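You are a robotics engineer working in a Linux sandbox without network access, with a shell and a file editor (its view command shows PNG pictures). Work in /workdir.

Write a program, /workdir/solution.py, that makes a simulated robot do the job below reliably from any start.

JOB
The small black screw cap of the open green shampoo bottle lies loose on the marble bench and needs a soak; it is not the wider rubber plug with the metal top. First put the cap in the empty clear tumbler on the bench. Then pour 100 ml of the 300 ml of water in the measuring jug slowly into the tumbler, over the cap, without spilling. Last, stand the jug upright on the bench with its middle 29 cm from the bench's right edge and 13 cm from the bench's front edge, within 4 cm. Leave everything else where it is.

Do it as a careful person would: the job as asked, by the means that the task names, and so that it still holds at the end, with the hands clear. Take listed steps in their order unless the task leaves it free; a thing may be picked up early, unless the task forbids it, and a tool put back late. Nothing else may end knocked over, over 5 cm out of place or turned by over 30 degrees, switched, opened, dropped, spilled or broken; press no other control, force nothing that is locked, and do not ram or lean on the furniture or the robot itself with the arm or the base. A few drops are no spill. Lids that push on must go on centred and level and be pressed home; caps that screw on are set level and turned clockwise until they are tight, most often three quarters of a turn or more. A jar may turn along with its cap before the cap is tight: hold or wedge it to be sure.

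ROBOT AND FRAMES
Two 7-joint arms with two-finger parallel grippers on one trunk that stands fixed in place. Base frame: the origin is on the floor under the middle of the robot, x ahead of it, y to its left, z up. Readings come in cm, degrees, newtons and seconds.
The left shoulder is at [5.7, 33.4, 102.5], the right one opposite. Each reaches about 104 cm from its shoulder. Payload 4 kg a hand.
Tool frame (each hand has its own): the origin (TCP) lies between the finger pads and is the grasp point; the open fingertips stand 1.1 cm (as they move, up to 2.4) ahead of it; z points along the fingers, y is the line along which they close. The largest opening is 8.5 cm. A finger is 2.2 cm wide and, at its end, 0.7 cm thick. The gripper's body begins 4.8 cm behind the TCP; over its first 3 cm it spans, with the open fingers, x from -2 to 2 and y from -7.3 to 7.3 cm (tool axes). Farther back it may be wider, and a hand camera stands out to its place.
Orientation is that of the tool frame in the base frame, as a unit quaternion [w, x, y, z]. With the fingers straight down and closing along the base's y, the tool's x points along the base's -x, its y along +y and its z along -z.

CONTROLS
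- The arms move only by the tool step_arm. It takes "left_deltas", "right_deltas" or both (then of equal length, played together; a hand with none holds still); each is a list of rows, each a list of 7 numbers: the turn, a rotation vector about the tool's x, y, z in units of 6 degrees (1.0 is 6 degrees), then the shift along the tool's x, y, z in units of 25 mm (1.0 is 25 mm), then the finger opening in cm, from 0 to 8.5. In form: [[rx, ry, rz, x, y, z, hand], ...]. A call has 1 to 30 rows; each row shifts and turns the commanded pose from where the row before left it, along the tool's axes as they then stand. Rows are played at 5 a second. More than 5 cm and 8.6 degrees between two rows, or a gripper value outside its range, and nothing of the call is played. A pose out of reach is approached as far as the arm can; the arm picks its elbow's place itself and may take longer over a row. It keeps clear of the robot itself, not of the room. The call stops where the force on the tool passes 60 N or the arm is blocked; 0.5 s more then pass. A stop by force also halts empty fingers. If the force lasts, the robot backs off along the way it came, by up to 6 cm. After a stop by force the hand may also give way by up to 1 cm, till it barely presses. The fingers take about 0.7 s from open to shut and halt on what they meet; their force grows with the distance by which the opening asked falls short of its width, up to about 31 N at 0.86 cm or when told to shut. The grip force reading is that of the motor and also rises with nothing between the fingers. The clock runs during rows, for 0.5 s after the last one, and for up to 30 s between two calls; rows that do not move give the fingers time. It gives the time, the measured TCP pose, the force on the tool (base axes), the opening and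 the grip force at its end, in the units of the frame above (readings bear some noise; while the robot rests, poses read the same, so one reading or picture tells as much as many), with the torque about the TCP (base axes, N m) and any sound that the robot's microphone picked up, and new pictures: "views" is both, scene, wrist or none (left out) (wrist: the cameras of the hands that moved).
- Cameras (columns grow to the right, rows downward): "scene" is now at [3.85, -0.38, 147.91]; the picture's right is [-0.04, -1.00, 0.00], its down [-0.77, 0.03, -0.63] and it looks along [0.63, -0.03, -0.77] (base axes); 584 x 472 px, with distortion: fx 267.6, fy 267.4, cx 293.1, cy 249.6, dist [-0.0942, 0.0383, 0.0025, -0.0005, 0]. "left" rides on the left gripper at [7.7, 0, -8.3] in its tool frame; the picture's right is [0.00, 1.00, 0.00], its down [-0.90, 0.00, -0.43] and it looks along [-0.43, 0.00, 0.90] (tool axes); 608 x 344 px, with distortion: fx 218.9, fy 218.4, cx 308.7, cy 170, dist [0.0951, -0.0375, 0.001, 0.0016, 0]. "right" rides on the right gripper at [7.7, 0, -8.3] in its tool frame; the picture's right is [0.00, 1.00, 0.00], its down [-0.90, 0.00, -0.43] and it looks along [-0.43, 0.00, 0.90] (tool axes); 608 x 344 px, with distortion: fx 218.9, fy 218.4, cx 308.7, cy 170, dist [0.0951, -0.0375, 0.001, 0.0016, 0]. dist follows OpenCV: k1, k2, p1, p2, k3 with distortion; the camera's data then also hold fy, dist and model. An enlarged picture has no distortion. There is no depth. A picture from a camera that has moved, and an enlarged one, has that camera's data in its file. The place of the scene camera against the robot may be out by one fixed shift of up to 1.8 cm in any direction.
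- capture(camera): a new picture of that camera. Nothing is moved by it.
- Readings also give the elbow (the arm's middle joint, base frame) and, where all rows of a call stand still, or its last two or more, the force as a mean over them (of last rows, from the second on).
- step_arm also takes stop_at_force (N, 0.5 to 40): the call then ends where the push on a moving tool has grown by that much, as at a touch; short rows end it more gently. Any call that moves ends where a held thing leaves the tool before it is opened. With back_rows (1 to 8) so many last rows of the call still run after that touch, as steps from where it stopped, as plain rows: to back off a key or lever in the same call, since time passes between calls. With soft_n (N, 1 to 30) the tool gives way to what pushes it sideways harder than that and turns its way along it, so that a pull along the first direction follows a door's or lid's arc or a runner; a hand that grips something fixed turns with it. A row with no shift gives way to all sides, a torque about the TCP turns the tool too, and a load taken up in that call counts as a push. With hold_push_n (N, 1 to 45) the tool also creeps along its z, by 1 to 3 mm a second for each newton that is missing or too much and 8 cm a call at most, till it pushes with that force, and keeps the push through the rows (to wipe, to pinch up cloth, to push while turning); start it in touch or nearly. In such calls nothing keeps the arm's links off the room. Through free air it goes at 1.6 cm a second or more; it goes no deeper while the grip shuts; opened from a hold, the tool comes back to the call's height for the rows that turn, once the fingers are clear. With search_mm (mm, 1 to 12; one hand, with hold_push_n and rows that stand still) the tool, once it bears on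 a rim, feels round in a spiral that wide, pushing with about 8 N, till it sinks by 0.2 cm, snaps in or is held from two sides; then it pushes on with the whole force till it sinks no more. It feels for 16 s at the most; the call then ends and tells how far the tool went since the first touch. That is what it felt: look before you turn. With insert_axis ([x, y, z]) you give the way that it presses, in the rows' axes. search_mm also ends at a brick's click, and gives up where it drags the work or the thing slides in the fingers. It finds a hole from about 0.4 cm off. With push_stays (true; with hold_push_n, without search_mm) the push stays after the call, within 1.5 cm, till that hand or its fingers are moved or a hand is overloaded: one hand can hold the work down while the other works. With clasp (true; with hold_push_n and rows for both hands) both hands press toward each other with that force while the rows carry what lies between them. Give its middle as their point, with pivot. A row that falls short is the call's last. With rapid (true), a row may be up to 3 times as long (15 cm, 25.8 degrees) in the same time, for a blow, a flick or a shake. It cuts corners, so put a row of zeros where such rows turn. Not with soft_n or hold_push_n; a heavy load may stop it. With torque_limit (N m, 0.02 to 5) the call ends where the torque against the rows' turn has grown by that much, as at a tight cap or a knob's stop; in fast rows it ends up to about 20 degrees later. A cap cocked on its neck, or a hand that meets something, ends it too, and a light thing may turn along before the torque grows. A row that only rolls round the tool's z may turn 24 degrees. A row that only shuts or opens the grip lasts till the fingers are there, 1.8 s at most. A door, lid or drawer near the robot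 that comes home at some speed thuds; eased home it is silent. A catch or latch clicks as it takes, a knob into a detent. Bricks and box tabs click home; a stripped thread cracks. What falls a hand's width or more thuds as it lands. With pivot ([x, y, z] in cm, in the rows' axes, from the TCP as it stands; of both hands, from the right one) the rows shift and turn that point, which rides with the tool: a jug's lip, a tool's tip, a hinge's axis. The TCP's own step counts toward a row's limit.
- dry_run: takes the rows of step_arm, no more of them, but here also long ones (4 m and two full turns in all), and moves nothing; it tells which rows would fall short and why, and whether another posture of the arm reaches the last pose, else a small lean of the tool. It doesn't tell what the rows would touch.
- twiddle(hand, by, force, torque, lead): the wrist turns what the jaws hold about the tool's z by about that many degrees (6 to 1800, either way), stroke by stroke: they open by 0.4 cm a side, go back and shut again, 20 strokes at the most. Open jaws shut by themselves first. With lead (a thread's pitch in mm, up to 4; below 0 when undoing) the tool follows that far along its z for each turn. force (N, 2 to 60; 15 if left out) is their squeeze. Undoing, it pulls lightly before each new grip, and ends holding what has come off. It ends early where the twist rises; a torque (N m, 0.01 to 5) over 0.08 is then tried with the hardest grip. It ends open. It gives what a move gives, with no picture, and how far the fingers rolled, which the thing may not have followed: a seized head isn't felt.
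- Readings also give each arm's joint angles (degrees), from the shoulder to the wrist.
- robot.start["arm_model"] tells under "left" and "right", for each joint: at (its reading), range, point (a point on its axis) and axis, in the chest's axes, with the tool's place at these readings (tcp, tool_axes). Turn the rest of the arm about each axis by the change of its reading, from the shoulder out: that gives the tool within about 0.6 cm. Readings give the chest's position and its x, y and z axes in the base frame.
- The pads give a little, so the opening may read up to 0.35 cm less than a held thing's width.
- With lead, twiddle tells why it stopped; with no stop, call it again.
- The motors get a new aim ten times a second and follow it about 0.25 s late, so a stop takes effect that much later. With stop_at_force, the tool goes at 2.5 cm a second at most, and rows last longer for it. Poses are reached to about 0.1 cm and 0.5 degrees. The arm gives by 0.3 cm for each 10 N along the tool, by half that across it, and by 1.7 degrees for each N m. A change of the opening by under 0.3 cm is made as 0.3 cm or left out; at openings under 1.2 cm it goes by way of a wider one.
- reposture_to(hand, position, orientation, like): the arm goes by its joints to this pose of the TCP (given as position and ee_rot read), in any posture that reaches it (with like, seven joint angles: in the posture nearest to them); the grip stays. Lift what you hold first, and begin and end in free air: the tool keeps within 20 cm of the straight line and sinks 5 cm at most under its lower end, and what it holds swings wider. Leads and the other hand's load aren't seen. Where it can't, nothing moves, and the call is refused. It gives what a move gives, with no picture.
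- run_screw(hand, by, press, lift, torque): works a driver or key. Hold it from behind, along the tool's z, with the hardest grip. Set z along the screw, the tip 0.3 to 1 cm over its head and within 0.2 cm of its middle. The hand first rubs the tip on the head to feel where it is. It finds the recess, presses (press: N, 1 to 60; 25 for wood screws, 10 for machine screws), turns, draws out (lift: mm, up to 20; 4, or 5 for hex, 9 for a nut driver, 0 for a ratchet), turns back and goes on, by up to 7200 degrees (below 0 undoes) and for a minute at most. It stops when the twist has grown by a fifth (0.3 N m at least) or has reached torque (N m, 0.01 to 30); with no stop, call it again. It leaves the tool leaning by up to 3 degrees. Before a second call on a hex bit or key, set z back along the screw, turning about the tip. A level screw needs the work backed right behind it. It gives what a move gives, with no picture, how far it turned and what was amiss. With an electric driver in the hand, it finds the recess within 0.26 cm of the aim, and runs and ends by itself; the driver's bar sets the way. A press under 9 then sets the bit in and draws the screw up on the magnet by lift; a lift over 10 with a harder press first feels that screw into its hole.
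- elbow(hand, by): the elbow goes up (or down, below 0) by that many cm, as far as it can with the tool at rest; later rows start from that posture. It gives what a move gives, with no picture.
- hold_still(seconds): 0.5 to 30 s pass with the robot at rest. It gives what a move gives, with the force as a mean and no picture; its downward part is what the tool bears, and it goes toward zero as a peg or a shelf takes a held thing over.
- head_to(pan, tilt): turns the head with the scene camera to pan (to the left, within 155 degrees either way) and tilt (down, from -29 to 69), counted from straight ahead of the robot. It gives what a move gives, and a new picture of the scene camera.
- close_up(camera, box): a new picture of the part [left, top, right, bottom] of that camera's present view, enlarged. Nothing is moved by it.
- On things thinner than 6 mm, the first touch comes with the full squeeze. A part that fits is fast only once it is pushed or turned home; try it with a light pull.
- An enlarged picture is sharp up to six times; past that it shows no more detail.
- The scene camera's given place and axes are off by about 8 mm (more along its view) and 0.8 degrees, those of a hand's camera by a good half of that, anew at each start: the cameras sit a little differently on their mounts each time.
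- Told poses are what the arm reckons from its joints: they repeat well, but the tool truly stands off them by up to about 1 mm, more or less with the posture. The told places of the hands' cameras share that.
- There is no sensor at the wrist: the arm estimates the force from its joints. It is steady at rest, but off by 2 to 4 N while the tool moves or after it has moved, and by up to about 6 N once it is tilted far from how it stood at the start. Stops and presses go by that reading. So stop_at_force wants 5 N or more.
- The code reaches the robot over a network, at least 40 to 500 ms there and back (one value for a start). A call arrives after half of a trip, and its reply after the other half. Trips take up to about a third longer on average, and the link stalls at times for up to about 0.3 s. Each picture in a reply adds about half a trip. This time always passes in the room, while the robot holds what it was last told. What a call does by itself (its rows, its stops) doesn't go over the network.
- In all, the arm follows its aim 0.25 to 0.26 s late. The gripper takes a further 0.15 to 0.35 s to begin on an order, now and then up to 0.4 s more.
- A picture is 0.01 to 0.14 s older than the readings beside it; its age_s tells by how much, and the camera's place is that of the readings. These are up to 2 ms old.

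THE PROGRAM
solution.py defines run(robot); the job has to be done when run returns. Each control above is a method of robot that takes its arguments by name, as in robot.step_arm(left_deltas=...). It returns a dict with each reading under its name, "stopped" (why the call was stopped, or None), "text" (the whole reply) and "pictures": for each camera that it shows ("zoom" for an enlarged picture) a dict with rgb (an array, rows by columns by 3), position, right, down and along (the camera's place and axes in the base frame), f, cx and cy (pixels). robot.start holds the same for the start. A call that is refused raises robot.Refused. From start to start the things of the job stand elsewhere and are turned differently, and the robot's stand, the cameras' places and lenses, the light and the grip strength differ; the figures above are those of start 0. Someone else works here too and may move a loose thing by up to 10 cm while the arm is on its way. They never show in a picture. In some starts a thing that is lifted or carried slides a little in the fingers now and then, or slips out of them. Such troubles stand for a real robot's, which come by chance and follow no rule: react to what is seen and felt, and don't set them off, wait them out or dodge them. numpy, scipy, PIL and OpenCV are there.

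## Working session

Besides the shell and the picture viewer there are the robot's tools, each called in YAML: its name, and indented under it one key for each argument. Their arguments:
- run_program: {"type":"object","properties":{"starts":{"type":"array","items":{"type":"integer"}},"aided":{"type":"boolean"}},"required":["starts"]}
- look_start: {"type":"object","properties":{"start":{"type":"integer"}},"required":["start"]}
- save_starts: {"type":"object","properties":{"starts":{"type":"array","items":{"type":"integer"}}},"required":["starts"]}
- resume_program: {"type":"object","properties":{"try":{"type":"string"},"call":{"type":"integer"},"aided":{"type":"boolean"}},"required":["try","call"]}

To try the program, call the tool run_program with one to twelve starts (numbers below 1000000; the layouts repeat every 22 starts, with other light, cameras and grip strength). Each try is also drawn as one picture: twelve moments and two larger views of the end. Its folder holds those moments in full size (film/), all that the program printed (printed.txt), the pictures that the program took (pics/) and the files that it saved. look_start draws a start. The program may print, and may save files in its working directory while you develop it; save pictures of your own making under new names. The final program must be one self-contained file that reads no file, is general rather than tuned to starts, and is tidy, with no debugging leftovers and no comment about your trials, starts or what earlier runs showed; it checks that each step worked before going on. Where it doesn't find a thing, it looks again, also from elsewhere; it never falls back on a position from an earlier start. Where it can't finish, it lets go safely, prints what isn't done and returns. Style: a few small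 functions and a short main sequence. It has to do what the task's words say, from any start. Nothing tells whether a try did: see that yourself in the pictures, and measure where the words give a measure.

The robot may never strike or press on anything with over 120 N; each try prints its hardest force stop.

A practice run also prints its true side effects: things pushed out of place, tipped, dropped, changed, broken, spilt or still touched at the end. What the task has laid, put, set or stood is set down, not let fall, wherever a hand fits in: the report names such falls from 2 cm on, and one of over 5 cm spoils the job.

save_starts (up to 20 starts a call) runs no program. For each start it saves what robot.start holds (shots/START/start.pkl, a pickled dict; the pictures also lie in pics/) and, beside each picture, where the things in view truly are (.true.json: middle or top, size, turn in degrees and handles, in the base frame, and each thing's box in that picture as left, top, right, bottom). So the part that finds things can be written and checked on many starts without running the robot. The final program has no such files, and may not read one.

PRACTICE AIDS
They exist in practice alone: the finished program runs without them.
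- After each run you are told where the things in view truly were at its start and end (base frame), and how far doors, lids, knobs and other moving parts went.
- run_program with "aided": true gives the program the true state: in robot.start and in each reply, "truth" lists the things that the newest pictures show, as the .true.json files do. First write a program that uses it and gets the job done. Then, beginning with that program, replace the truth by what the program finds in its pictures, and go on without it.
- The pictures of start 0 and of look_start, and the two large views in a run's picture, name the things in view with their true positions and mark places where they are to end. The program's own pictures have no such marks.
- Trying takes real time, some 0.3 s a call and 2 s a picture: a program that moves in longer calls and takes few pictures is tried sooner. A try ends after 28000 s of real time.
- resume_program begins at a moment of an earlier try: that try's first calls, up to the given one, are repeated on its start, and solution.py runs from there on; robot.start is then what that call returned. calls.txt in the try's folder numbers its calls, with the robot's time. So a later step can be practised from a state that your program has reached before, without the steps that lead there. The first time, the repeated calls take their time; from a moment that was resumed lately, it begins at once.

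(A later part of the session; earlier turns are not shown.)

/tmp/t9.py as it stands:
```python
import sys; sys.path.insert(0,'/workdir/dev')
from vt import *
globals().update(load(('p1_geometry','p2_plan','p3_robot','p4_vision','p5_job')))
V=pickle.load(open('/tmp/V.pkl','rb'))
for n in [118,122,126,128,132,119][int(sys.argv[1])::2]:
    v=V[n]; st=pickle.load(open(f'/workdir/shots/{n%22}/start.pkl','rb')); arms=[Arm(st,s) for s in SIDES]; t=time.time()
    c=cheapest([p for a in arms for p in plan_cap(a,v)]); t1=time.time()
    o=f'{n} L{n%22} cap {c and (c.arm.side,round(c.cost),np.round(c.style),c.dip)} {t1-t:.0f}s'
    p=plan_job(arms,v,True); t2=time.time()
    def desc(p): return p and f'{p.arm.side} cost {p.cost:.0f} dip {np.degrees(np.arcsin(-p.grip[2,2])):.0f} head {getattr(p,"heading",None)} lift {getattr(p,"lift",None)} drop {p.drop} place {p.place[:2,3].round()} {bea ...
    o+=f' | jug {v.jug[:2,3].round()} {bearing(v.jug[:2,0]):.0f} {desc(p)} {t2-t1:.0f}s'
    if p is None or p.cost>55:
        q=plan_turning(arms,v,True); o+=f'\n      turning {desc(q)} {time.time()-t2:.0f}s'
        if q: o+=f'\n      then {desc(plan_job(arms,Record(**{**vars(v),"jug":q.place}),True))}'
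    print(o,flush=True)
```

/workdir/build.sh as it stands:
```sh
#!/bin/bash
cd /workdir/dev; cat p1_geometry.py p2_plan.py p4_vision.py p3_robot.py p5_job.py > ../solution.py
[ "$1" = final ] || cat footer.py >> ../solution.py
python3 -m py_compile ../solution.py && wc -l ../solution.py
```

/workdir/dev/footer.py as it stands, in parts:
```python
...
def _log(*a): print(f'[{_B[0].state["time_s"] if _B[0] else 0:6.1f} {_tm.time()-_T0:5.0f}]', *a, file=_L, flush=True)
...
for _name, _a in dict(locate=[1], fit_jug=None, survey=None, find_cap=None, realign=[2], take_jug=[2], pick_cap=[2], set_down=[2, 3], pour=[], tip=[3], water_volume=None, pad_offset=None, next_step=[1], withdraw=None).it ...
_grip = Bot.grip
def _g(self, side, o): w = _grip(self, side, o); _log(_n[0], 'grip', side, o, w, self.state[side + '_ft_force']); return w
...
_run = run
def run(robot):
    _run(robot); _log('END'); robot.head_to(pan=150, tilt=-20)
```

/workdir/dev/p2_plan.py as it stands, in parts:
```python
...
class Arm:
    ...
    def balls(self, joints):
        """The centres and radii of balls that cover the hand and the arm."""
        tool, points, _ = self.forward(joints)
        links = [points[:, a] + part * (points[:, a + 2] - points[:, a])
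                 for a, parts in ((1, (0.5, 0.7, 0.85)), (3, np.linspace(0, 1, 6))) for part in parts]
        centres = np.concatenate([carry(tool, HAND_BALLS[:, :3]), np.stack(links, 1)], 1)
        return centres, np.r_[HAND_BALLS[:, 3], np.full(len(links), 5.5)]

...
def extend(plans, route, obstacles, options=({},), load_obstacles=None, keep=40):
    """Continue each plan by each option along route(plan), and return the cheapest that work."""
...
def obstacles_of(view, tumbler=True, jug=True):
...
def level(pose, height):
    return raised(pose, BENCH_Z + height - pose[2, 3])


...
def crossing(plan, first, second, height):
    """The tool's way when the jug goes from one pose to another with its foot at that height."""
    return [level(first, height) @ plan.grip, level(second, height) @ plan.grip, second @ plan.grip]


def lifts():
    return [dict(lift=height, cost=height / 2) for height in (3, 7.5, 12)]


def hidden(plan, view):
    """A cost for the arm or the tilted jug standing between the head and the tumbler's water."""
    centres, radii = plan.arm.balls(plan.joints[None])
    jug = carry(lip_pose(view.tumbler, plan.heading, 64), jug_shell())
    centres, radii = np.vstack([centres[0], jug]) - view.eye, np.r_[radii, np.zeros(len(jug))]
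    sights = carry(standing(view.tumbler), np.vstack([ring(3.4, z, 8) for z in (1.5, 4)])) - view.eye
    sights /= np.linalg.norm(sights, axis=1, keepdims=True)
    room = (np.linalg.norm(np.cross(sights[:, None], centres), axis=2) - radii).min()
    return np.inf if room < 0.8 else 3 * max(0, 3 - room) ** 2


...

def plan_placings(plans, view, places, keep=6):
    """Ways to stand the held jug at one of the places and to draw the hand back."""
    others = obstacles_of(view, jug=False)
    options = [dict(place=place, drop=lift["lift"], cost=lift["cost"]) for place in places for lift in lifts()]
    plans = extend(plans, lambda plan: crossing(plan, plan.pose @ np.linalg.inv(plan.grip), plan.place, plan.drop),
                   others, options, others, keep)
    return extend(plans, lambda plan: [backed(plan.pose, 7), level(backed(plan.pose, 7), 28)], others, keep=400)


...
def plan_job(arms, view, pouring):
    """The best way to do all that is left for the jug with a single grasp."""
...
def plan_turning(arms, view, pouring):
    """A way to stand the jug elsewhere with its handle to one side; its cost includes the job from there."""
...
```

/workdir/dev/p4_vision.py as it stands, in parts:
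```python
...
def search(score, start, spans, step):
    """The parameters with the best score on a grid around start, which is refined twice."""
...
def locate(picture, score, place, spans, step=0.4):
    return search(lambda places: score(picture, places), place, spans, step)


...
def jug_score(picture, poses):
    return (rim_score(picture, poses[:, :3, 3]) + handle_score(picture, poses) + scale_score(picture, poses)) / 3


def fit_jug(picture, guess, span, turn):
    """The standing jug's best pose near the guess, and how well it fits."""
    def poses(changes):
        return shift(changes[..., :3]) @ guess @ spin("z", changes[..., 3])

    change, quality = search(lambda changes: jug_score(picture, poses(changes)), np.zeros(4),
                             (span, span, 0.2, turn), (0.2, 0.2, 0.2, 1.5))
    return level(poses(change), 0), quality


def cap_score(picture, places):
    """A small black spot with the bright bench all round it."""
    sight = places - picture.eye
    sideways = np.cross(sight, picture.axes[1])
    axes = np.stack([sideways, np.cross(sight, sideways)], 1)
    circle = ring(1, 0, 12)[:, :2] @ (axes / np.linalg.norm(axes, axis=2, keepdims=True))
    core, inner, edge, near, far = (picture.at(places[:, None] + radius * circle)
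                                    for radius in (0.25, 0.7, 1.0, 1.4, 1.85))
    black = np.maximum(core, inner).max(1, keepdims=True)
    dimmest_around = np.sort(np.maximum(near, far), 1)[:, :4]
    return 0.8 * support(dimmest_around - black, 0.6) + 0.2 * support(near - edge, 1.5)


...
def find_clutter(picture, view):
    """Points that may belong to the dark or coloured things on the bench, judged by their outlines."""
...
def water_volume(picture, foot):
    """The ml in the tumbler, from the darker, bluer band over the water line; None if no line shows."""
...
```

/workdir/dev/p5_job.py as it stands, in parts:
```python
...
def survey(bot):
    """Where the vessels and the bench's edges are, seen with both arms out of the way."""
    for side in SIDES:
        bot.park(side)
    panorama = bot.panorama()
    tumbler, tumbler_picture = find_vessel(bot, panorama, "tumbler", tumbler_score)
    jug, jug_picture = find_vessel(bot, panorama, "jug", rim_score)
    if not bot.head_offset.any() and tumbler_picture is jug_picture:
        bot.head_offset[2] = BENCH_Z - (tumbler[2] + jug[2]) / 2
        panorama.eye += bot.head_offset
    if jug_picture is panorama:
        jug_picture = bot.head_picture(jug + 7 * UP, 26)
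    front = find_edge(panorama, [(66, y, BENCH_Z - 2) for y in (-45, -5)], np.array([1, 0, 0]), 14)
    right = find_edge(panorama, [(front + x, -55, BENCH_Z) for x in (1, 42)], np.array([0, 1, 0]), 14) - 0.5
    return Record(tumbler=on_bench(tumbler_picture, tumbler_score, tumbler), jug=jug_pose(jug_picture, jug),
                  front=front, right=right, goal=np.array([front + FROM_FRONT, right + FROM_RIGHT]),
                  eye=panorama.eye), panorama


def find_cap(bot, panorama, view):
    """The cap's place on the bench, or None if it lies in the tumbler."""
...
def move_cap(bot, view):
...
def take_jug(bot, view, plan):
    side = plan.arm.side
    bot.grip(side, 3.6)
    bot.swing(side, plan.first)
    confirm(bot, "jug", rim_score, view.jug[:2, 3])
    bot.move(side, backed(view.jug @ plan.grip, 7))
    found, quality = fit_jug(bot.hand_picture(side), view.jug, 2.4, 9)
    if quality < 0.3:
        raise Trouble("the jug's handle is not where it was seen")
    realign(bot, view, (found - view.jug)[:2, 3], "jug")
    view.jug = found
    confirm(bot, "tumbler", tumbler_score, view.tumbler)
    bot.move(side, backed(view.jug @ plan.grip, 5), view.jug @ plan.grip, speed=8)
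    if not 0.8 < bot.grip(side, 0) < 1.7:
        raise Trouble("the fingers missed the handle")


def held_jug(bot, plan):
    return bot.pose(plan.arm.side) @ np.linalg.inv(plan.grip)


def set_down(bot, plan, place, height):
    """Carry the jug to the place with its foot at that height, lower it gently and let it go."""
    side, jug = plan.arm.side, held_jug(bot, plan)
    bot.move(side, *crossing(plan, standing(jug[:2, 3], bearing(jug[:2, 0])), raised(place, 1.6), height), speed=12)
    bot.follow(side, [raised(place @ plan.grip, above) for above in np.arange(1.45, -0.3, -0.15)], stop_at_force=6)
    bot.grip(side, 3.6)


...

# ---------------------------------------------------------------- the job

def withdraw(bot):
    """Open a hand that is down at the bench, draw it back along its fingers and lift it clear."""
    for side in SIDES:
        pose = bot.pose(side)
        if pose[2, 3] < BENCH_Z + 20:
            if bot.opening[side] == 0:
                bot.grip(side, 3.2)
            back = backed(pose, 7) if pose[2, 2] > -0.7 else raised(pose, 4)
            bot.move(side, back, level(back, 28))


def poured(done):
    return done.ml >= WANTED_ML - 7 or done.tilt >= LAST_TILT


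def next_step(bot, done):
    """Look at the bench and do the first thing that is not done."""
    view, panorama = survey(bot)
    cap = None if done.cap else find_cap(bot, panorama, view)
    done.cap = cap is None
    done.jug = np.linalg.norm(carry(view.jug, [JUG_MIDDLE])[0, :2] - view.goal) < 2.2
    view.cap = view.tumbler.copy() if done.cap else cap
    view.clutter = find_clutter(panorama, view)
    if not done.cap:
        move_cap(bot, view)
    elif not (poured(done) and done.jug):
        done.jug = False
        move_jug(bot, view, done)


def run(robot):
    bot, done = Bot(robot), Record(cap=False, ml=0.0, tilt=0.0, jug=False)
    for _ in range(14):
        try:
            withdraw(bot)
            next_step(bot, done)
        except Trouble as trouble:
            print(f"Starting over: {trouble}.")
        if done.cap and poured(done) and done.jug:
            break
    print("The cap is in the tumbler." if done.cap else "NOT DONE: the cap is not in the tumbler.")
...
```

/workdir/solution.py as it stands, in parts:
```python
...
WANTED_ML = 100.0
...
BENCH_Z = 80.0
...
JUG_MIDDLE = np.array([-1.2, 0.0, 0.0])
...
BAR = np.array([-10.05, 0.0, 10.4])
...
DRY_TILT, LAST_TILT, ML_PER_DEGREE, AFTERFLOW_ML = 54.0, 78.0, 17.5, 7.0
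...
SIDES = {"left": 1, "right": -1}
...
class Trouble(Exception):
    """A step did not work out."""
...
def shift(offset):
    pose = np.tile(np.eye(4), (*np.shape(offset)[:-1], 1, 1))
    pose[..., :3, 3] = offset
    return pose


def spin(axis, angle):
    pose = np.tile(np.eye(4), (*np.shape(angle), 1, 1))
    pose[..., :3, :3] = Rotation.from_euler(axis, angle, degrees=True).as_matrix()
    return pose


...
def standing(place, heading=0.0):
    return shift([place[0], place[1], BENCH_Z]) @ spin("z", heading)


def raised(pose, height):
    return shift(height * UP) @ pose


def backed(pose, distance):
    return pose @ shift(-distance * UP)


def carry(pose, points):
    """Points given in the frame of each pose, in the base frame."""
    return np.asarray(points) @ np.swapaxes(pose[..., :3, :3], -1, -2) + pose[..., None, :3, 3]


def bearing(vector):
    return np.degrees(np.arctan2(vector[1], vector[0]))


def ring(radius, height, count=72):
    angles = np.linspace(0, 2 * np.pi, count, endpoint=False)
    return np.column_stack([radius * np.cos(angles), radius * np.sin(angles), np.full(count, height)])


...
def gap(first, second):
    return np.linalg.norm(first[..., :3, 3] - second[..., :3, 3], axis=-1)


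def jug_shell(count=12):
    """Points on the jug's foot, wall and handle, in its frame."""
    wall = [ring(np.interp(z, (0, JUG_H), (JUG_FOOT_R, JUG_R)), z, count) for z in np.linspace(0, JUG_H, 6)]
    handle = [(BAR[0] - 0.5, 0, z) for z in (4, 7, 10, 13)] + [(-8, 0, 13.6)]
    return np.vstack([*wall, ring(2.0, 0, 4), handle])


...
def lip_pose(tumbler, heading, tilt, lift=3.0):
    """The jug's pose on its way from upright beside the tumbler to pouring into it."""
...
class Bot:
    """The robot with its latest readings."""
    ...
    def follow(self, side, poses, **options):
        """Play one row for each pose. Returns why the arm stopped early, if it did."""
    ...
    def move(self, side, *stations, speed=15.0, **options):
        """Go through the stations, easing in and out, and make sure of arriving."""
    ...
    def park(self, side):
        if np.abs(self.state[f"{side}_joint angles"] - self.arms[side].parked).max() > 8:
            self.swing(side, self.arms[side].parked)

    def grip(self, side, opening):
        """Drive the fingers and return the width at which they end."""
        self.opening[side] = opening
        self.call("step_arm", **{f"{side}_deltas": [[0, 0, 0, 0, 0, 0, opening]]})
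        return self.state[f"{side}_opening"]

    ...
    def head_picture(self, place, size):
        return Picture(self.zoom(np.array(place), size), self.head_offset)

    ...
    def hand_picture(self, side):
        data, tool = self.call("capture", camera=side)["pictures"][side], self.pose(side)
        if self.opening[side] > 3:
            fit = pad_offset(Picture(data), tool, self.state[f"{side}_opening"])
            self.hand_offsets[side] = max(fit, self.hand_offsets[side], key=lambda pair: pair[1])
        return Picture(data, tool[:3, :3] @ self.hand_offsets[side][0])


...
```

```bash
cd /workdir/dev; python3 - <<'E'
s=open('p2_plan.py').read()
old=s[s.index("def hidden("):s.index("def plan_placings(")]
s=s.replace(old,'''def hidden(plan, view, tilt):
    """A cost for the arm or the tilted jug standing between the head and the tumbler's near wall."""
    centres, radii = plan.arm.balls(plan.joints[None])
    jug = carry(lip_pose(view.tumbler, plan.heading, tilt), jug_shell())
    centres, radii = np.vstack([centres[0], jug]) - view.eye, np.r_[radii, np.zeros(len(jug))]
    sights = carry(standing(view.tumbler), np.vstack([ring(3.4, z, 8) for z in (1.5, 4)])) - view.eye
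    sights /= np.linalg.norm(sights, axis=1, keepdims=True)
    room = (np.linalg.norm(np.cross(sights[:, None], centres), axis=2) - radii).min()
    return np.inf if room < 0.8 else max(0, 3 - room) ** 2


def plan_pours(plans, view):
    """Ways to bring the jug beside the tumbler and to tip it there, in the head's view."""
    others, clutter = obstacles_of(view, jug=False), obstacles_of(view, tumbler=False, jug=False)
    options = [dict(lift, heading=heading) for heading in range(75, 290, 15) for lift in lifts()]

    def tipped(plan, tilt):
        return lip_pose(view.tumbler, plan.heading, tilt, plan.lift)

    plans = extend(plans, lambda plan: crossing(plan, view.jug, tipped(plan, 0), plan.lift), others, options, others, 6)
    for plan in plans:
        plan.upright = plan.joints, plan.pose
        plan.cost += 40 * view.failed_pours.count((plan.arm.side, plan.heading))
    for tilts in ((30, 45, DRY_TILT), (65,), (76,)):
        plans = extend(plans, lambda plan: [tipped(plan, tilt) @ plan.grip for tilt in tilts],
                       others, load_obstacles=clutter, keep=200)
        for plan in plans:
            plan.cost += hidden(plan, view, tilts[-1])
        plans = [plan for plan in plans if np.isfinite(plan.cost)]
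    for plan in plans:
        plan.joints, plan.pose = plan.upright
    return plans


''')
open('p2_plan.py','w').write(s)

s=open('p4_vision.py').read()
old=s[s.index("def fit_jug("):s.index("def cap_score(")]
s=s.replace(old,'''def fit_jug(picture, guess, spans):
    """The jug's best pose near the guess, shifted and turned about its handle, and how well it fits."""
    def poses(changes):
        return guess @ shift(BAR + changes[..., :3]) @ spin("z", changes[..., 3]) @ shift(-BAR)

    change, quality = search(lambda changes: jug_score(picture, poses(changes)), np.zeros(4), spans, (0.2, 0.2, 0.2, 1.5))
    return poses(change), quality


''')
open('p4_vision.py','w').write(s)

s=open('p5_job.py').read()
s=s.replace('''    found, quality = fit_jug(bot.hand_picture(side), view.jug, 2.4, 9)
''','''    found, quality = fit_jug(bot.hand_picture(side), view.jug, (2.2, 2.8, 0.2, 10))
''').replace("    view.jug = found\n","    view.jug = level(found, 0)\n")
old=s[s.index("def set_down("):s.index("# ---------------------------------------------------------------- the job")]
s=s.replace(old,'''def check_grip(bot, plan):
    """See how the jug sits in the fingers now, as it may have slid."""
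    side = plan.arm.side
    found, quality = fit_jug(bot.hand_picture(side), held_jug(bot, plan), (0.2, 1.2, 1.6, 6))
    if quality > 0.25:
        plan.grip = np.linalg.inv(found) @ bot.pose(side)


def set_down(bot, plan, place, height):
    """Carry the jug to the place with its foot at that height, lower it gently and let it go."""
    side, jug = plan.arm.side, held_jug(bot, plan)
    bot.move(side, *crossing(plan, standing(jug[:2, 3], bearing(jug[:2, 0])), place, height)[:2], speed=12)
    check_grip(bot, plan)
    bot.move(side, raised(place @ plan.grip, 1.2), speed=10)
    bot.follow(side, [raised(place @ plan.grip, above) for above in np.arange(1.05, -0.4, -0.15)], stop_at_force=6)
    bot.grip(side, 3.6)


def put_back(bot, view, plan):
    """Stand the jug where it came from, going over the tumbler's height if the arm can."""
    try:
        set_down(bot, plan, view.jug, 11)
    except Trouble:
        set_down(bot, plan, view.jug, 4)


def tip(bot, view, plan, tilt, rate):
    """Tip the jug along its pouring path, at so many degrees a second."""
    start = np.degrees(np.arccos(min(1, held_jug(bot, plan)[2, 2])))
    tilts = np.linspace(start, tilt, int(5 * abs(tilt - start) / rate) + 2)[1:]
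    poses = [lip_pose(view.tumbler, plan.heading, angle, plan.lift) @ plan.grip for angle in tilts]
    stopped = bot.follow(plan.arm.side, poses)
    if stopped or gap(bot.pose(plan.arm.side), poses[-1]) > 0.8:
        raise Trouble(f"the jug could not be tipped: {stopped or 'the hand fell short'}")


def read_tumbler(bot, view):
    """The tumbler's place and the water in it, by the head camera."""
    picture = bot.head_picture([*view.tumbler, BENCH_Z + 5], 17)
    foot, quality = locate(picture, tumbler_score, [*view.tumbler, BENCH_Z], (2, 2, 0), 0.25)
    if quality < 0.33:
        raise Trouble("the tumbler is not seen under the jug")
    return foot[:2], water_volume(picture, foot)


def pour_round(bot, view, plan, done):
    """Tip by small steps while the water rises, the last step by what is missing; then stop and read."""
    tilt = max(DRY_TILT + 4, done.tilt)
    aim = tilt + (WANTED_ML - done.ml) / ML_PER_DEGREE
    tip(bot, view, plan, tilt, 8)
    while tilt < min(aim, LAST_TILT):
        done.tilt = tilt = aim if aim < tilt + 1.7 else tilt + 1.4
        tip(bot, view, plan, tilt, 2.5)
        _, volume = read_tumbler(bot, view)
        if tilt < aim and (volume or not done.ml):
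            done.ml = volume or 0
            aim = tilt + (WANTED_ML - AFTERFLOW_ML - done.ml) / ML_PER_DEGREE
    tip(bot, view, plan, DRY_TILT, 15)
    done.ml = read_tumbler(bot, view)[1] or 0


def pour(bot, view, plan, done):
    beside = lip_pose(view.tumbler, plan.heading, 0, plan.lift)
    bot.move(plan.arm.side, *crossing(plan, view.jug, beside, plan.lift)[:2], speed=12)
    check_grip(bot, plan)
    try:
        tip(bot, view, plan, DRY_TILT, 14)
        check_grip(bot, plan)
        view.tumbler, volume = read_tumbler(bot, view)
        done.ml = volume or done.ml
        while not poured(done):
            pour_round(bot, view, plan, done)
    except Trouble:
        view.failed_pours.append((plan.arm.side, plan.heading))
        done.tilt -= 3
        raise
    finally:
        tip(bot, view, plan, 0, 16)


def move_jug(bot, view, done):
    """Pour, if that is still to do, and stand the jug at its place; or else turn it for a better grasp."""
    arms, pouring = bot.arms.values(), not poured(done)
    plan = plan_job(arms, view, pouring)
    if plan is None or plan.cost > 55:
        turning = plan_turning(arms, view, pouring)
        if turning and (plan is None or turning.cost + 10 < plan.cost):
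            plan, pouring = turning, False
    if plan is None:
        raise Trouble("no hand can get at the jug")
    goal = view.goal.copy()
    take_jug(bot, view, plan)
    try:
        if pouring:
            pour(bot, view, plan, done)
        set_down(bot, plan, shift([*view.goal - goal, 0]) @ plan.place, plan.drop)
    except Trouble:
        put_back(bot, view, plan)
        raise


''')
old=s[s.index("def withdraw("):]
s=s.replace(old,'''def withdraw(bot):
    """Draw a hand that is down at the bench back along its fingers, and park both arms."""
    for side in SIDES:
        pose = bot.pose(side)
        if bot.opening[side] == 0:
            if bot.state[f"{side}_opening"] > 0.6 and pose[2, 3] > BENCH_Z + BAR[2] + 2.5:
                bot.follow(side, [raised(pose, -depth) for depth in np.arange(0.4, pose[2, 3] - BENCH_Z - 3, 0.4)],
                           stop_at_force=6)
            bot.grip(side, 3.2)
            pose = bot.pose(side)
        if pose[2, 3] < BENCH_Z + 20:
            back = backed(pose, 7) if pose[2, 2] > -0.7 else raised(pose, 4)
            bot.move(side, back, level(back, 28))
        bot.park(side)


def poured(done):
    return done.ml >= WANTED_ML - 7 or done.tilt >= LAST_TILT


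def next_step(bot, done, failed_pours):
    """Look at the bench and do the first thing that is not done."""
    view, panorama = survey(bot)
    cap = None if done.cap else find_cap(bot, panorama, view)
    done.cap = cap is None
    done.jug = np.linalg.norm(carry(view.jug, [JUG_MIDDLE])[0, :2] - view.goal) < 2.2
    view.cap = view.tumbler.copy() if done.cap else cap
    view.clutter, view.failed_pours = find_clutter(panorama, view), failed_pours
    if not done.cap:
        move_cap(bot, view)
    elif not (poured(done) and done.jug):
        done.jug = False
        move_jug(bot, view, done)


def attempt(step, *arguments):
    try:
        step(*arguments)
    except Trouble as trouble:
        print(f"Trouble: {trouble}.")


def run(robot):
    bot, done, failed_pours = Bot(robot), Record(cap=False, ml=0.0, tilt=0.0, jug=False), []
    for _ in range(12):
        attempt(next_step, bot, done, failed_pours)
        attempt(withdraw, bot)
        if done.cap and poured(done) and done.jug:
            break
    print("The cap is in the tumbler." if done.cap else "NOT DONE: the cap is not in the tumbler.")
    print(f"{'' if abs(done.ml - WANTED_ML) < 15 else 'NOT DONE: '}{done.ml:.0f} ml have been poured.")
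    print("The jug stands at its place." if done.jug else "NOT DONE: the jug is not at its place.")
''')
s=s.replace('''    for side in SIDES:
        bot.park(side)
    panorama = bot.panorama()''','''    withdraw(bot)
    panorama = bot.panorama()''')
open('p5_job.py','w').write(s)
s=open('footer.py').read()
s=s.replace("_grip = Bot.grip","""_cg = check_grip
def check_grip(bot, plan):
    g0 = plan.__dict__.setdefault('grip0', plan.grip); _cg(bot, plan); e = g0 @ np.linalg.inv(plan.grip)
    _log(_n[0], 'check_grip bar', carry(e, [BAR])[0] - BAR, 'yaw', round(bearing(e[:2, 0]), 1))
_grip = Bot.grip""").replace("    _run(robot); _log('END'); robot.head_to(pan=150, tilt=-20)","    _run(robot); _log('END')\n    if robot.start.get('truth'): robot.head_to(pan=150, tilt=-20)")
s=s.replace("range(12)","range(6)")
open('footer.py','w').write(s)
E
cd ..; ./build.sh; sed -i 's/for _ in range(12):/for _ in range(6):/' solution.py; sed -i 's/v=V\[n\];/v=V[n]; v.failed_pours=[];/; s/\[118,122,126,128,132,119\]/sorted(V)/' /tmp/t9.py;  export OMP_NUM_THREADS=1 OPENBLAS_NUM_THREADS=1; (timeout 550 python3 /tmp/t9.py 0 > /tmp/o0 2>&1 &  timeout 550 python3 /tmp/t9.py 1 > /tmp/o1 2>&1; wait); cat /tmp/o0 /tmp/o1 | sed 's/cap (.*|//'
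```

```text
1046 ../solution.py
114 L4  jug [66. -9.] -114 left cost 31 dip 3 head 255 lift 12 drop 12 place [ 74. -29.] -140 1s
116 L6  jug [ 77. -15.] 58 right cost 17 dip 3 head 135 lift 3 drop 3 place [ 72. -31.] 120 2s
118 L8  jug [ 78. -14.] 15 None 0s
      turning left cost 73 dip 14 head None lift None drop 7.5 place [84. 30.] 100 9s
      then right cost 37 dip 14 head 120 lift 12 drop 3 place [ 77. -24.] 100
120 L10  jug [69.  0.] 92 right cost 27 dip 3 head 120 lift 12 drop 7.5 place [ 75. -26.] 120 2s
122 L12  jug [75. -4.] 33 right cost 62 dip 36 head 150 lift 3 drop 3 place [ 71. -26.] 140 1s
      turning left cost 33 dip 3 head None lift None drop 3 place [79. -1.] 70 25s
      then right cost 17 dip 3 head 150 lift 3 drop 3 place [ 71. -26.] 140
124 L14  jug [ 76. -10.] -109 left cost 29 dip 3 head 270 lift 12 drop 12 place [ 77. -20.] -120 1s
126 L16  jug [ 87. -14.] -95 right cost 58 dip 36 head 285 lift 12 drop 12 place [ 77. -26.] -100 1s
      turning left cost 92 dip 25 head None lift None drop 3 place [79. 13.] -70 12s
      then right cost 58 dip 36 head 285 lift 7.5 drop 12 place [ 77. -26.] -100
128 L18  jug [77. -0.] 44 right cost 107 dip 25 head 135 lift 7.5 drop 3 place [ 78. -29.] 140 1s
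      turning left cost 28 dip 3 head None lift None drop 3 place [ 86. -10.] 70 20s
      then right cost 16 dip 3 head 120 lift 3 drop 3 place [ 78. -28.] 100
130 L20  jug [67. -7.] 71 right cost 29 dip 14 head 150 lift 3 drop 3 place [ 71. -18.] 140 2s
132 L0  jug [ 73. -22.] -23 None 0s
      turning right cost 87 dip 36 head None lift None drop 3 place [ 79. -24.] -100 8s
      then left cost 36 dip 3 head 225 lift 12 drop 12 place [ 71. -32.] -120
115 L5  jug [76. -5.] 125 right cost 15 dip 3 head 135 lift 3 drop 3 place [ 70. -19.] 140 2s
117 L7  jug [ 79. -13.] 85 right cost 15 dip 3 head 120 lift 3 drop 3 place [ 83. -29.] 100 1s
119 L9  jug [84. -6.] -28 None 1s
      turning right cost 42 dip 3 head None lift None drop 3 place [ 85. -14.] -100 13s
      then left cost 30 dip 3 head 270 lift 12 drop 12 place [ 77. -22.] -120
121 L11  jug [90. -9.] -75 left cost 32 dip 3 head 270 lift 12 drop 12 place [ 82. -26.] -120 2s
123 L13  jug [ 74. -10.] -135 left cost 35 dip 14 head 240 lift 12 drop 12 place [ 71. -23.] -160 1s
125 L15  jug [84. -5.] 17 left cost 53 dip 25 head 90 lift 12 drop 3 place [ 78. -18.] 0 1s
127 L17  jug [69. -9.] 124 right cost 23 dip 3 head 105 lift 7.5 drop 7.5 place [ 72. -30.] 120 2s
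129 L19  jug [70.  2.] 49 None 1s
      turning left cost 53 dip 3 head None lift None drop 3 place [68.  6.] 70 20s
      then left cost 39 dip 25 head 90 lift 3 drop 3 place [ 72. -18.] 40
131 L21  jug [79.  9.] 118 right cost 15 dip 3 head 120 lift 3 drop 3 place [ 76. -18.] 120 3s
133 L1  jug [67. -2.] 150 right cost 31 dip 3 head 120 lift 7.5 drop 7.5 place [ 71. -29.] 120 1s
```

run_program:
  starts: [169,173,154,170,157,156,163,166,172,167,168,155]
  aided: true

```text
start 169: the program ran to its end; ended at 151 s after 77 calls; force stops 0; side effects: none; picture: runs/021_start169/film.png
truly, at the start (base frame, cm): lid middle [77.0, 34.0, 80.8], turned -90.0 degrees; tumbler middle [74.8, 44.3, 84.6], turned 37.0 degrees; measuring jug middle [83.5, -7.2, 87.3], turned -161.0 degrees; front strip top [77.8, 7.2, 80.0], turned -90.0 degrees
truly, at the end (base frame, cm): tumbler middle [74.8, 44.3, 84.6], turned 37.0 degrees; measuring jug middle [78.1, -20.2, 87.3], turned -180.0 degrees; front strip top [77.8, 7.2, 80.0], turned -90.0 degrees; bathroom door middle [32.5, 92.1, 100.4], turned to 0.0 degrees (shut 0.0, open 88.0)
truly, parts that move: bathroom door turns from 0 (shut) to 88 (open) degrees: 0 at the start, 0 to 0 on the way, 0 at the end; spray trigger turns from 0 (shut) to 20 (open) degrees: -0 at the start, -0 to -0 on the way, -0 at the end; empty soap box flap turns from 0 (shut) to 88 (open) degrees: 62 at the start, 62 to 62 on the way, 62 at the end; shower cap box flap turns from 0 (shut) to 88 (open) degrees: 0 at the start, 0 to 0 on the way, 0 at the end; soap box flap turns from 0 (shut) to 88 (open) degrees: 0 at the start, 0 to 0 on the way, 0 at the end
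The cap is in the tumbler.
106 ml have been poured.
The jug stands at its place.

start 173: the program ran to its end; ended at 220 s after 97 calls; force stops 0; side effects: none; picture: runs/021_start173/film.png
truly, at the start (base frame, cm): lid middle [72.0, 34.0, 80.8], turned -90.0 degrees; tumbler middle [75.4, 41.8, 84.6], turned 21.0 degrees; measuring jug middle [70.1, 0.3, 87.3], turned -129.0 degrees; front strip top [72.8, 7.2, 80.0], turned -90.0 degrees
truly, at the end (base frame, cm): tumbler middle [75.4, 41.8, 84.6], turned 21.0 degrees; measuring jug middle [73.3, -20.7, 87.3], turned -140.0 degrees; front strip top [72.8, 7.2, 80.0], turned -90.0 degrees; bathroom door middle [27.5, 92.1, 100.4], turned to 0.0 degrees (shut 0.0, open 88.0)
truly, parts that move: bathroom door turns from 0 (shut) to 88 (open) degrees: 0 at the start, 0 to 0 on the way, 0 at the end; spray trigger turns from 0 (shut) to 20 (open) degrees: -0 at the start, -0 to -0 on the way, -0 at the end; empty soap box flap turns from 0 (shut) to 88 (open) degrees: 62 at the start, 62 to 62 on the way, 62 at the end; shower cap box flap turns from 0 (shut) to 88 (open) degrees: 0 at the start, 0 to 0 on the way, 0 at the end; soap box flap turns from 0 (shut) to 88 (open) degrees: 0 at the start, 0 to 0 on the way, 0 at the end
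The cap is in the tumbler.
94 ml have been poured.
The jug stands at its place.

start 154: the program ran to its end; ended at 210 s after 100 calls; force stops 0; side effects: none; picture: runs/021_start154/film.png
truly, at the start (base frame, cm): lid middle [72.0, 24.0, 80.8], turned -90.0 degrees; tumbler middle [66.2, 5.6, 84.6], turned 119.0 degrees; measuring jug middle [72.5, -20.8, 87.3], turned 158.0 degrees; front strip top [72.8, -2.7, 80.0], turned -90.0 degrees; bathroom door middle [27.5, 82.1, 100.4], turned to 0.0 degrees (shut 0.0, open 88.0); door knob middle [57.4, 81.5, 98.5], turned to -0.0 degrees (shut 0.0, open 60.0)
truly, at the end (base frame, cm): tumbler middle [66.2, 5.6, 84.6], turned 119.0 degrees; measuring jug middle [73.8, -29.9, 87.3], turned 60.0 degrees; front strip top [72.8, -2.7, 80.0], turned -90.0 degrees; bathroom door middle [27.5, 82.1, 100.4], turned to 0.0 degrees (shut 0.0, open 88.0)
truly, parts that move: bathroom door turns from 0 (shut) to 88 (open) degrees: 0 at the start, 0 to 0 on the way, 0 at the end; door knob turns from 0 (shut) to 60 (open) degrees: -0 at the start, -0 to -0 on the way, -0 at the end; spray trigger turns from 0 (shut) to 20 (open) degrees: -0 at the start, -0 to -0 on the way, -0 at the end; soap box flap turns from 0 (shut) to 88 (open) degrees: 0 at the start, 0 to 0 on the way, 0 at the end; shower cap box flap turns from 0 (shut) to 88 (open) degrees: 0 at the start, 0 to 0 on the way, 0 at the end; empty soap box flap turns from 0 (shut) to 88 (open) degrees: 62 at the start, 62 to 62 on the way, 62 at the end
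The cap is in the tumbler.
106 ml have been poured.
The jug stands at its place.

start 170: the program ran to its end; ended at 185 s after 76 calls; force stops 0; side effects: none; picture: runs/021_start170/film.png
truly, at the start (base frame, cm): lid middle [77.0, 29.0, 80.8], turned -90.0 degrees; tumbler middle [71.7, -7.1, 84.6], turned -129.0 degrees; measuring jug middle [88.6, -11.9, 87.3], turned 86.0 degrees; front strip top [77.8, 2.3, 80.0], turned -90.0 degrees; shampoo miniature middle [71.6, 21.8, 82.7], turned 65.0 degrees
truly, at the end (base frame, cm): lid middle [73.8, -6.6, 83.5], turned -52.0 degrees; tumbler middle [71.7, -7.1, 84.6], turned -129.0 degrees; measuring jug middle [78.6, -24.0, 87.3], turned 73.0 degrees; front strip top [77.8, 2.3, 80.0], turned -90.0 degrees; bathroom door middle [32.5, 87.1, 100.4], turned to 0.0 degrees (shut 0.0, open 88.0)
truly, parts that move: bathroom door turns from 0 (shut) to 88 (open) degrees: 0 at the start, 0 to 0 on the way, 0 at the end; spray trigger turns from 0 (shut) to 20 (open) degrees: -0 at the start, -0 to -0 on the way, -0 at the end; empty soap box flap turns from 0 (shut) to 88 (open) degrees: 62 at the start, 62 to 62 on the way, 62 at the end; shower cap box flap turns from 0 (shut) to 88 (open) degrees: 0 at the start, 0 to 0 on the way, 0 at the end; soap box flap turns from 0 (shut) to 88 (open) degrees: 0 at the start, 0 to 0 on the way, 0 at the end
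The cap is in the tumbler.
106 ml have been poured.
The jug stands at its place.

start 157: the program ran to its end; ended at 235 s after 102 calls; force stops 0; side effects: none; picture: runs/021_start157/film.png
truly, at the start (base frame, cm): lid middle [77.0, 34.0, 80.8], turned -90.0 degrees; tumbler middle [69.5, 8.5, 84.6], turned 56.0 degrees; measuring jug middle [74.3, -8.9, 87.3], turned 69.0 degrees; front strip top [77.8, 7.2, 80.0], turned -90.0 degrees; bathroom door middle [32.5, 92.1, 100.4], turned to 0.0 degrees (shut 0.0, open 88.0)
truly, at the end (base frame, cm): tumbler middle [69.5, 8.5, 84.6], turned 56.0 degrees; measuring jug middle [77.8, -18.6, 87.3], turned 60.0 degrees; front strip top [77.8, 7.2, 80.0], turned -90.0 degrees; bathroom door middle [32.5, 92.1, 100.4], turned to 0.0 degrees (shut 0.0, open 88.0)
truly, parts that move: bathroom door turns from 0 (shut) to 88 (open) degrees: 0 at the start, 0 to 0 on the way, 0 at the end; spray trigger turns from 0 (shut) to 20 (open) degrees: -0 at the start, -0 to -0 on the way, -0 at the end; shower cap box flap turns from 0 (shut) to 88 (open) degrees: 0 at the start, 0 to 0 on the way, 0 at the end; soap box flap turns from 0 (shut) to 88 (open) degrees: 0 at the start, 0 to 0 on the way, 0 at the end; empty soap box flap turns from 0 (shut) to 88 (open) degrees: 62 at the start, 62 to 62 on the way, 62 at the end
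The cap is in the tumbler.
104 ml have been poured.
The jug stands at its place.

start 156: the program ran to its end; ended at 161 s after 78 calls; force stops 0; side effects: none; picture: runs/021_start156/film.png
truly, at the start (base frame, cm): lid middle [77.0, 29.0, 80.8], turned -90.0 degrees; tumbler middle [69.9, 11.7, 84.6], turned -95.0 degrees; measuring jug middle [89.0, -10.2, 87.3], turned -94.0 degrees; front strip top [77.8, 2.3, 80.0], turned -90.0 degrees
truly, at the end (base frame, cm): lid middle [68.2, 12.0, 83.6], turned -106.0 degrees; tumbler middle [69.9, 11.7, 84.6], turned -95.0 degrees; measuring jug middle [79.8, -26.7, 87.3], turned -61.0 degrees; front strip top [77.8, 2.3, 80.0], turned -90.0 degrees; bathroom door middle [32.5, 87.1, 100.4], turned to 0.0 degrees (shut 0.0, open 88.0)
truly, parts that move: bathroom door turns from 0 (shut) to 88 (open) degrees: 0 at the start, 0 to 0 on the way, 0 at the end; spray trigger turns from 0 (shut) to 20 (open) degrees: -0 at the start, -0 to -0 on the way, -0 at the end; empty soap box flap turns from 0 (shut) to 88 (open) degrees: 62 at the start, 62 to 62 on the way, 62 at the end; shower cap box flap turns from 0 (shut) to 88 (open) degrees: 0 at the start, 0 to 0 on the way, 0 at the end; soap box flap turns from 0 (shut) to 88 (open) degrees: 0 at the start, 0 to 0 on the way, 0 at the end
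The cap is in the tumbler.
101 ml have been poured.
The jug stands at its place.

start 163: the program ran to its end; ended at 237 s after 98 calls; force stops 0; side effects: none; picture: runs/021_start163/film.png
truly, at the start (base frame, cm): lid middle [77.0, 34.0, 80.8], turned -90.0 degrees; tumbler middle [75.9, 21.1, 84.6], turned 4.0 degrees; measuring jug middle [82.6, -3.6, 87.3], turned 152.0 degrees; front strip top [77.8, 7.2, 80.0], turned -90.0 degrees
truly, at the end (base frame, cm): tumbler middle [75.9, 21.1, 84.6], turned 4.0 degrees; measuring jug middle [78.3, -18.5, 87.3], turned 63.0 degrees; front strip top [77.8, 7.2, 80.0], turned -90.0 degrees; bathroom door middle [32.5, 92.1, 100.4], turned to 0.0 degrees (shut 0.0, open 88.0)
truly, parts that move: bathroom door turns from 0 (shut) to 88 (open) degrees: 0 at the start, 0 to 0 on the way, 0 at the end; spray trigger turns from 0 (shut) to 20 (open) degrees: -0 at the start, -0 to -0 on the way, -0 at the end; empty soap box flap turns from 0 (shut) to 88 (open) degrees: 62 at the start, 62 to 62 on the way, 62 at the end; shower cap box flap turns from 0 (shut) to 88 (open) degrees: 0 at the start, 0 to 0 on the way, 0 at the end; soap box flap turns from 0 (shut) to 88 (open) degrees: 0 at the start, 0 to 0 on the way, 0 at the end
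The cap is in the tumbler.
103 ml have been poured.
The jug stands at its place.

start 166: the program ran to its end; ended at 266 s after 96 calls; force stops 0; side effects: none; picture: runs/021_start166/film.png
truly, at the start (base frame, cm): lid middle [72.0, 29.0, 80.8], turned -90.0 degrees; tumbler middle [65.2, 13.8, 84.6], turned -143.0 degrees; measuring jug middle [74.3, -5.0, 87.3], turned -147.0 degrees; front strip top [72.8, 2.2, 80.0], turned -90.0 degrees
truly, at the end (base frame, cm): tumbler middle [65.2, 13.8, 84.6], turned -143.0 degrees; measuring jug middle [74.5, -26.1, 87.3], turned -39.0 degrees; front strip top [72.8, 2.2, 80.0], turned -90.0 degrees; bathroom door middle [27.5, 87.1, 100.4], turned to 0.0 degrees (shut 0.0, open 88.0)
truly, parts that move: bathroom door turns from 0 (shut) to 88 (open) degrees: 0 at the start, 0 to 0 on the way, 0 at the end; door knob turns from 0 (shut) to 60 (open) degrees: -0 at the start, -0 to -0 on the way, -0 at the end; spray trigger turns from 0 (shut) to 20 (open) degrees: -0 at the start, -0 to -0 on the way, -0 at the end; empty soap box flap turns from 0 (shut) to 88 (open) degrees: 62 at the start, 62 to 62 on the way, 62 at the end; shower cap box flap turns from 0 (shut) to 88 (open) degrees: 0 at the start, 0 to 0 on the way, 0 at the end; soap box flap turns from 0 (shut) to 88 (open) degrees: 0 at the start, 0 to 0 on the way, 0 at the end
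The cap is in the tumbler.
104 ml have been poured.
The jug stands at its place.

start 172: the program ran to its end; ended at 276 s after 98 calls; force stops 0; side effects: none; picture: runs/021_start172/film.png
truly, at the start (base frame, cm): lid middle [77.0, 24.0, 80.8], turned -90.0 degrees; tumbler middle [72.3, 16.7, 84.6], turned 172.0 degrees; measuring jug middle [75.2, -1.6, 87.3], turned -134.0 degrees; bathroom door middle [32.5, 82.1, 100.4], turned to 0.0 degrees (shut 0.0, open 88.0); door knob middle [62.4, 81.5, 98.5], turned to -0.0 degrees (shut 0.0, open 60.0)
truly, at the end (base frame, cm): tumbler middle [70.7, 9.9, 84.6], turned 177.0 degrees; measuring jug middle [78.9, -29.8, 87.3], turned -60.0 degrees; front strip top [77.8, -2.8, 80.0], turned -90.0 degrees; bathroom door middle [32.5, 82.1, 100.4], turned to 0.0 degrees (shut 0.0, open 88.0)
truly, parts that move: bathroom door turns from 0 (shut) to 88 (open) degrees: 0 at the start, 0 to 0 on the way, 0 at the end; door knob turns from 0 (shut) to 60 (open) degrees: -0 at the start, -0 to -0 on the way, -0 at the end; spray trigger turns from 0 (shut) to 20 (open) degrees: -0 at the start, -0 to -0 on the way, -0 at the end; shower cap box flap turns from 0 (shut) to 88 (open) degrees: 0 at the start, 0 to 0 on the way, 0 at the end; empty soap box flap turns from 0 (shut) to 88 (open) degrees: 62 at the start, 62 to 62 on the way, 62 at the end; soap box flap turns from 0 (shut) to 88 (open) degrees: 0 at the start, 0 to 0 on the way, 0 at the end
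The cap is in the tumbler.
99 ml have been poured.
The jug stands at its place.

start 167: the program ran to its end; ended at 185 s after 80 calls; force stops 0; side effects: none; picture: runs/021_start167/film.png
truly, at the start (base frame, cm): lid middle [72.0, 29.0, 80.8], turned -90.0 degrees; tumbler middle [72.1, 18.8, 84.6], turned 44.0 degrees; measuring jug middle [76.6, -9.8, 87.3], turned 45.0 degrees; front strip top [72.8, 2.2, 80.0], turned -90.0 degrees
truly, at the end (base frame, cm): tumbler middle [72.1, 18.8, 84.6], turned 44.0 degrees; measuring jug middle [74.6, -24.8, 87.3], turned 18.0 degrees; front strip top [72.8, 2.2, 80.0], turned -90.0 degrees; bathroom door middle [27.5, 87.1, 100.4], turned to 0.0 degrees (shut 0.0, open 88.0)
truly, parts that move: bathroom door turns from 0 (shut) to 88 (open) degrees: 0 at the start, 0 to 0 on the way, 0 at the end; door knob turns from 0 (shut) to 60 (open) degrees: -0 at the start, -0 to -0 on the way, -0 at the end; spray trigger turns from 0 (shut) to 20 (open) degrees: -0 at the start, -0 to -0 on the way, -0 at the end; empty soap box flap turns from 0 (shut) to 88 (open) degrees: 62 at the start, 62 to 62 on the way, 62 at the end; shower cap box flap turns from 0 (shut) to 88 (open) degrees: 0 at the start, 0 to 0 on the way, 0 at the end; soap box flap turns from 0 (shut) to 88 (open) degrees: 0 at the start, 0 to 0 on the way, 0 at the end
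The cap is in the tumbler.
101 ml have been poured.
The jug stands at its place.

start 168: the program ran to its end; ended at 168 s after 78 calls; force stops 0; side effects: none; picture: runs/021_start168/film.png
truly, at the start (base frame, cm): lid middle [77.0, 34.0, 80.8], turned -90.0 degrees; tumbler middle [79.5, 22.6, 84.6], turned -129.0 degrees; measuring jug middle [77.7, -7.7, 87.3], turned 75.0 degrees; front strip top [77.8, 7.2, 80.0], turned -90.0 degrees; bathroom door middle [32.5, 92.1, 100.4], turned to 0.0 degrees (shut 0.0, open 88.0)
truly, at the end (base frame, cm): tumbler middle [79.5, 22.6, 84.6], turned -129.0 degrees; measuring jug middle [79.1, -18.9, 87.3], turned 57.0 degrees; front strip top [77.8, 7.2, 80.0], turned -90.0 degrees; bathroom door middle [32.5, 92.1, 100.4], turned to 0.0 degrees (shut 0.0, open 88.0)
truly, parts that move: bathroom door turns from 0 (shut) to 88 (open) degrees: 0 at the start, 0 to 0 on the way, 0 at the end; spray trigger turns from 0 (shut) to 20 (open) degrees: -0 at the start, -0 to -0 on the way, -0 at the end; empty soap box flap turns from 0 (shut) to 88 (open) degrees: 62 at the start, 62 to 62 on the way, 62 at the end; shower cap box flap turns from 0 (shut) to 88 (open) degrees: 0 at the start, 0 to 0 on the way, 0 at the end; soap box flap turns from 0 (shut) to 88 (open) degrees: 0 at the start, 0 to 0 on the way, 0 at the end
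The cap is in the tumbler.
95 ml have been poured.
The jug stands at its place.

start 155: the program ran to its end; ended at 159 s after 78 calls; force stops 0; side effects: none; picture: runs/021_start155/film.png
truly, at the start (base frame, cm): lid middle [72.0, 24.0, 80.8], turned -90.0 degrees; tumbler middle [75.2, 13.0, 84.6], turned 171.0 degrees; measuring jug middle [70.4, -3.2, 87.3], turned -32.0 degrees; shampoo miniature middle [65.1, 30.6, 82.7], turned -101.0 degrees
truly, at the end (base frame, cm): lid middle [73.0, 13.4, 83.5], turned -84.0 degrees; tumbler middle [75.2, 13.0, 84.6], turned 171.0 degrees; measuring jug middle [72.5, -31.8, 87.3], turned -60.0 degrees; front strip top [72.8, -2.7, 80.0], turned -90.0 degrees; bathroom door middle [27.5, 82.1, 100.4], turned to 0.0 degrees (shut 0.0, open 88.0)
truly, parts that move: bathroom door turns from 0 (shut) to 88 (open) degrees: 0 at the start, 0 to 0 on the way, 0 at the end; door knob turns from 0 (shut) to 60 (open) degrees: -0 at the start, -0 to -0 on the way, -0 at the end; spray trigger turns from 0 (shut) to 20 (open) degrees: -0 at the start, -0 to -0 on the way, -0 at the end; empty soap box flap turns from 0 (shut) to 88 (open) degrees: 62 at the start, 62 to 62 on the way, 62 at the end; shower cap box flap turns from 0 (shut) to 88 (open) degrees: 0 at the start, 0 to 0 on the way, 0 at the end; soap box flap turns from 0 (shut) to 88 (open) degrees: 0 at the start, 0 to 0 on the way, 0 at the end
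The cap is in the tumbler.
101 ml have been poured.
The jug stands at its place.
```

```bash
cd /workdir; ls; ls dev runs | head -120; cat build.sh; wc -l dev/p*.py dev/footer.py
```

```text
__pycache__
build.sh
dev
pics
runs
shots
solution.py
start0
dev:
__pycache__
aided.py
data.py
diag.py
footer.py
gather.py
inhand.py
kin.py
lib0.py
mos.py
offline.py
p1_geometry.py
p2_plan.py
p3_robot.py
p4_vision.py
p5_job.py
plan_test.py
pourlib.py
pourstate.pkl
show.py
vt.py

runs:
002_start1
004_start0
005_start10
006_start0
007_start0
008_start9
009_start9
010_start9
011_start14
012_start5
013_start5
014_start110
014_start111
014_start112
014_start113
015_start114
015_start115
015_start116
015_start117
015_start118
015_start119
015_start120
015_start121
015_start122
015_start123
015_start124
015_start125
016_start126
016_start127
016_start128
016_start129
016_start130
016_start131
016_start132
016_start133
017_start5
018_start5
019_start5
020_start136
020_start137
020_start140
020_start147
021_start154
021_start155
021_start156
021_start157
021_start163
021_start166
021_start167
021_start168
021_start169
021_start170
021_start172
021_start173
#!/bin/bash
cd /workdir/dev; cat p1_geometry.py p2_plan.py p4_vision.py p3_robot.py p5_job.py > ../solution.py
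[ "$1" = final ] || cat footer.py >> ../solution.py
python3 -m py_compile ../solution.py && wc -l ../solution.py
  130 dev/p1_geometry.py
  271 dev/p2_plan.py
   97 dev/p3_robot.py
  184 dev/p4_vision.py
  314 dev/p5_job.py
   18 dev/plan_test.py
   17 dev/pourlib.py
   50 dev/footer.py
 1081 total
```

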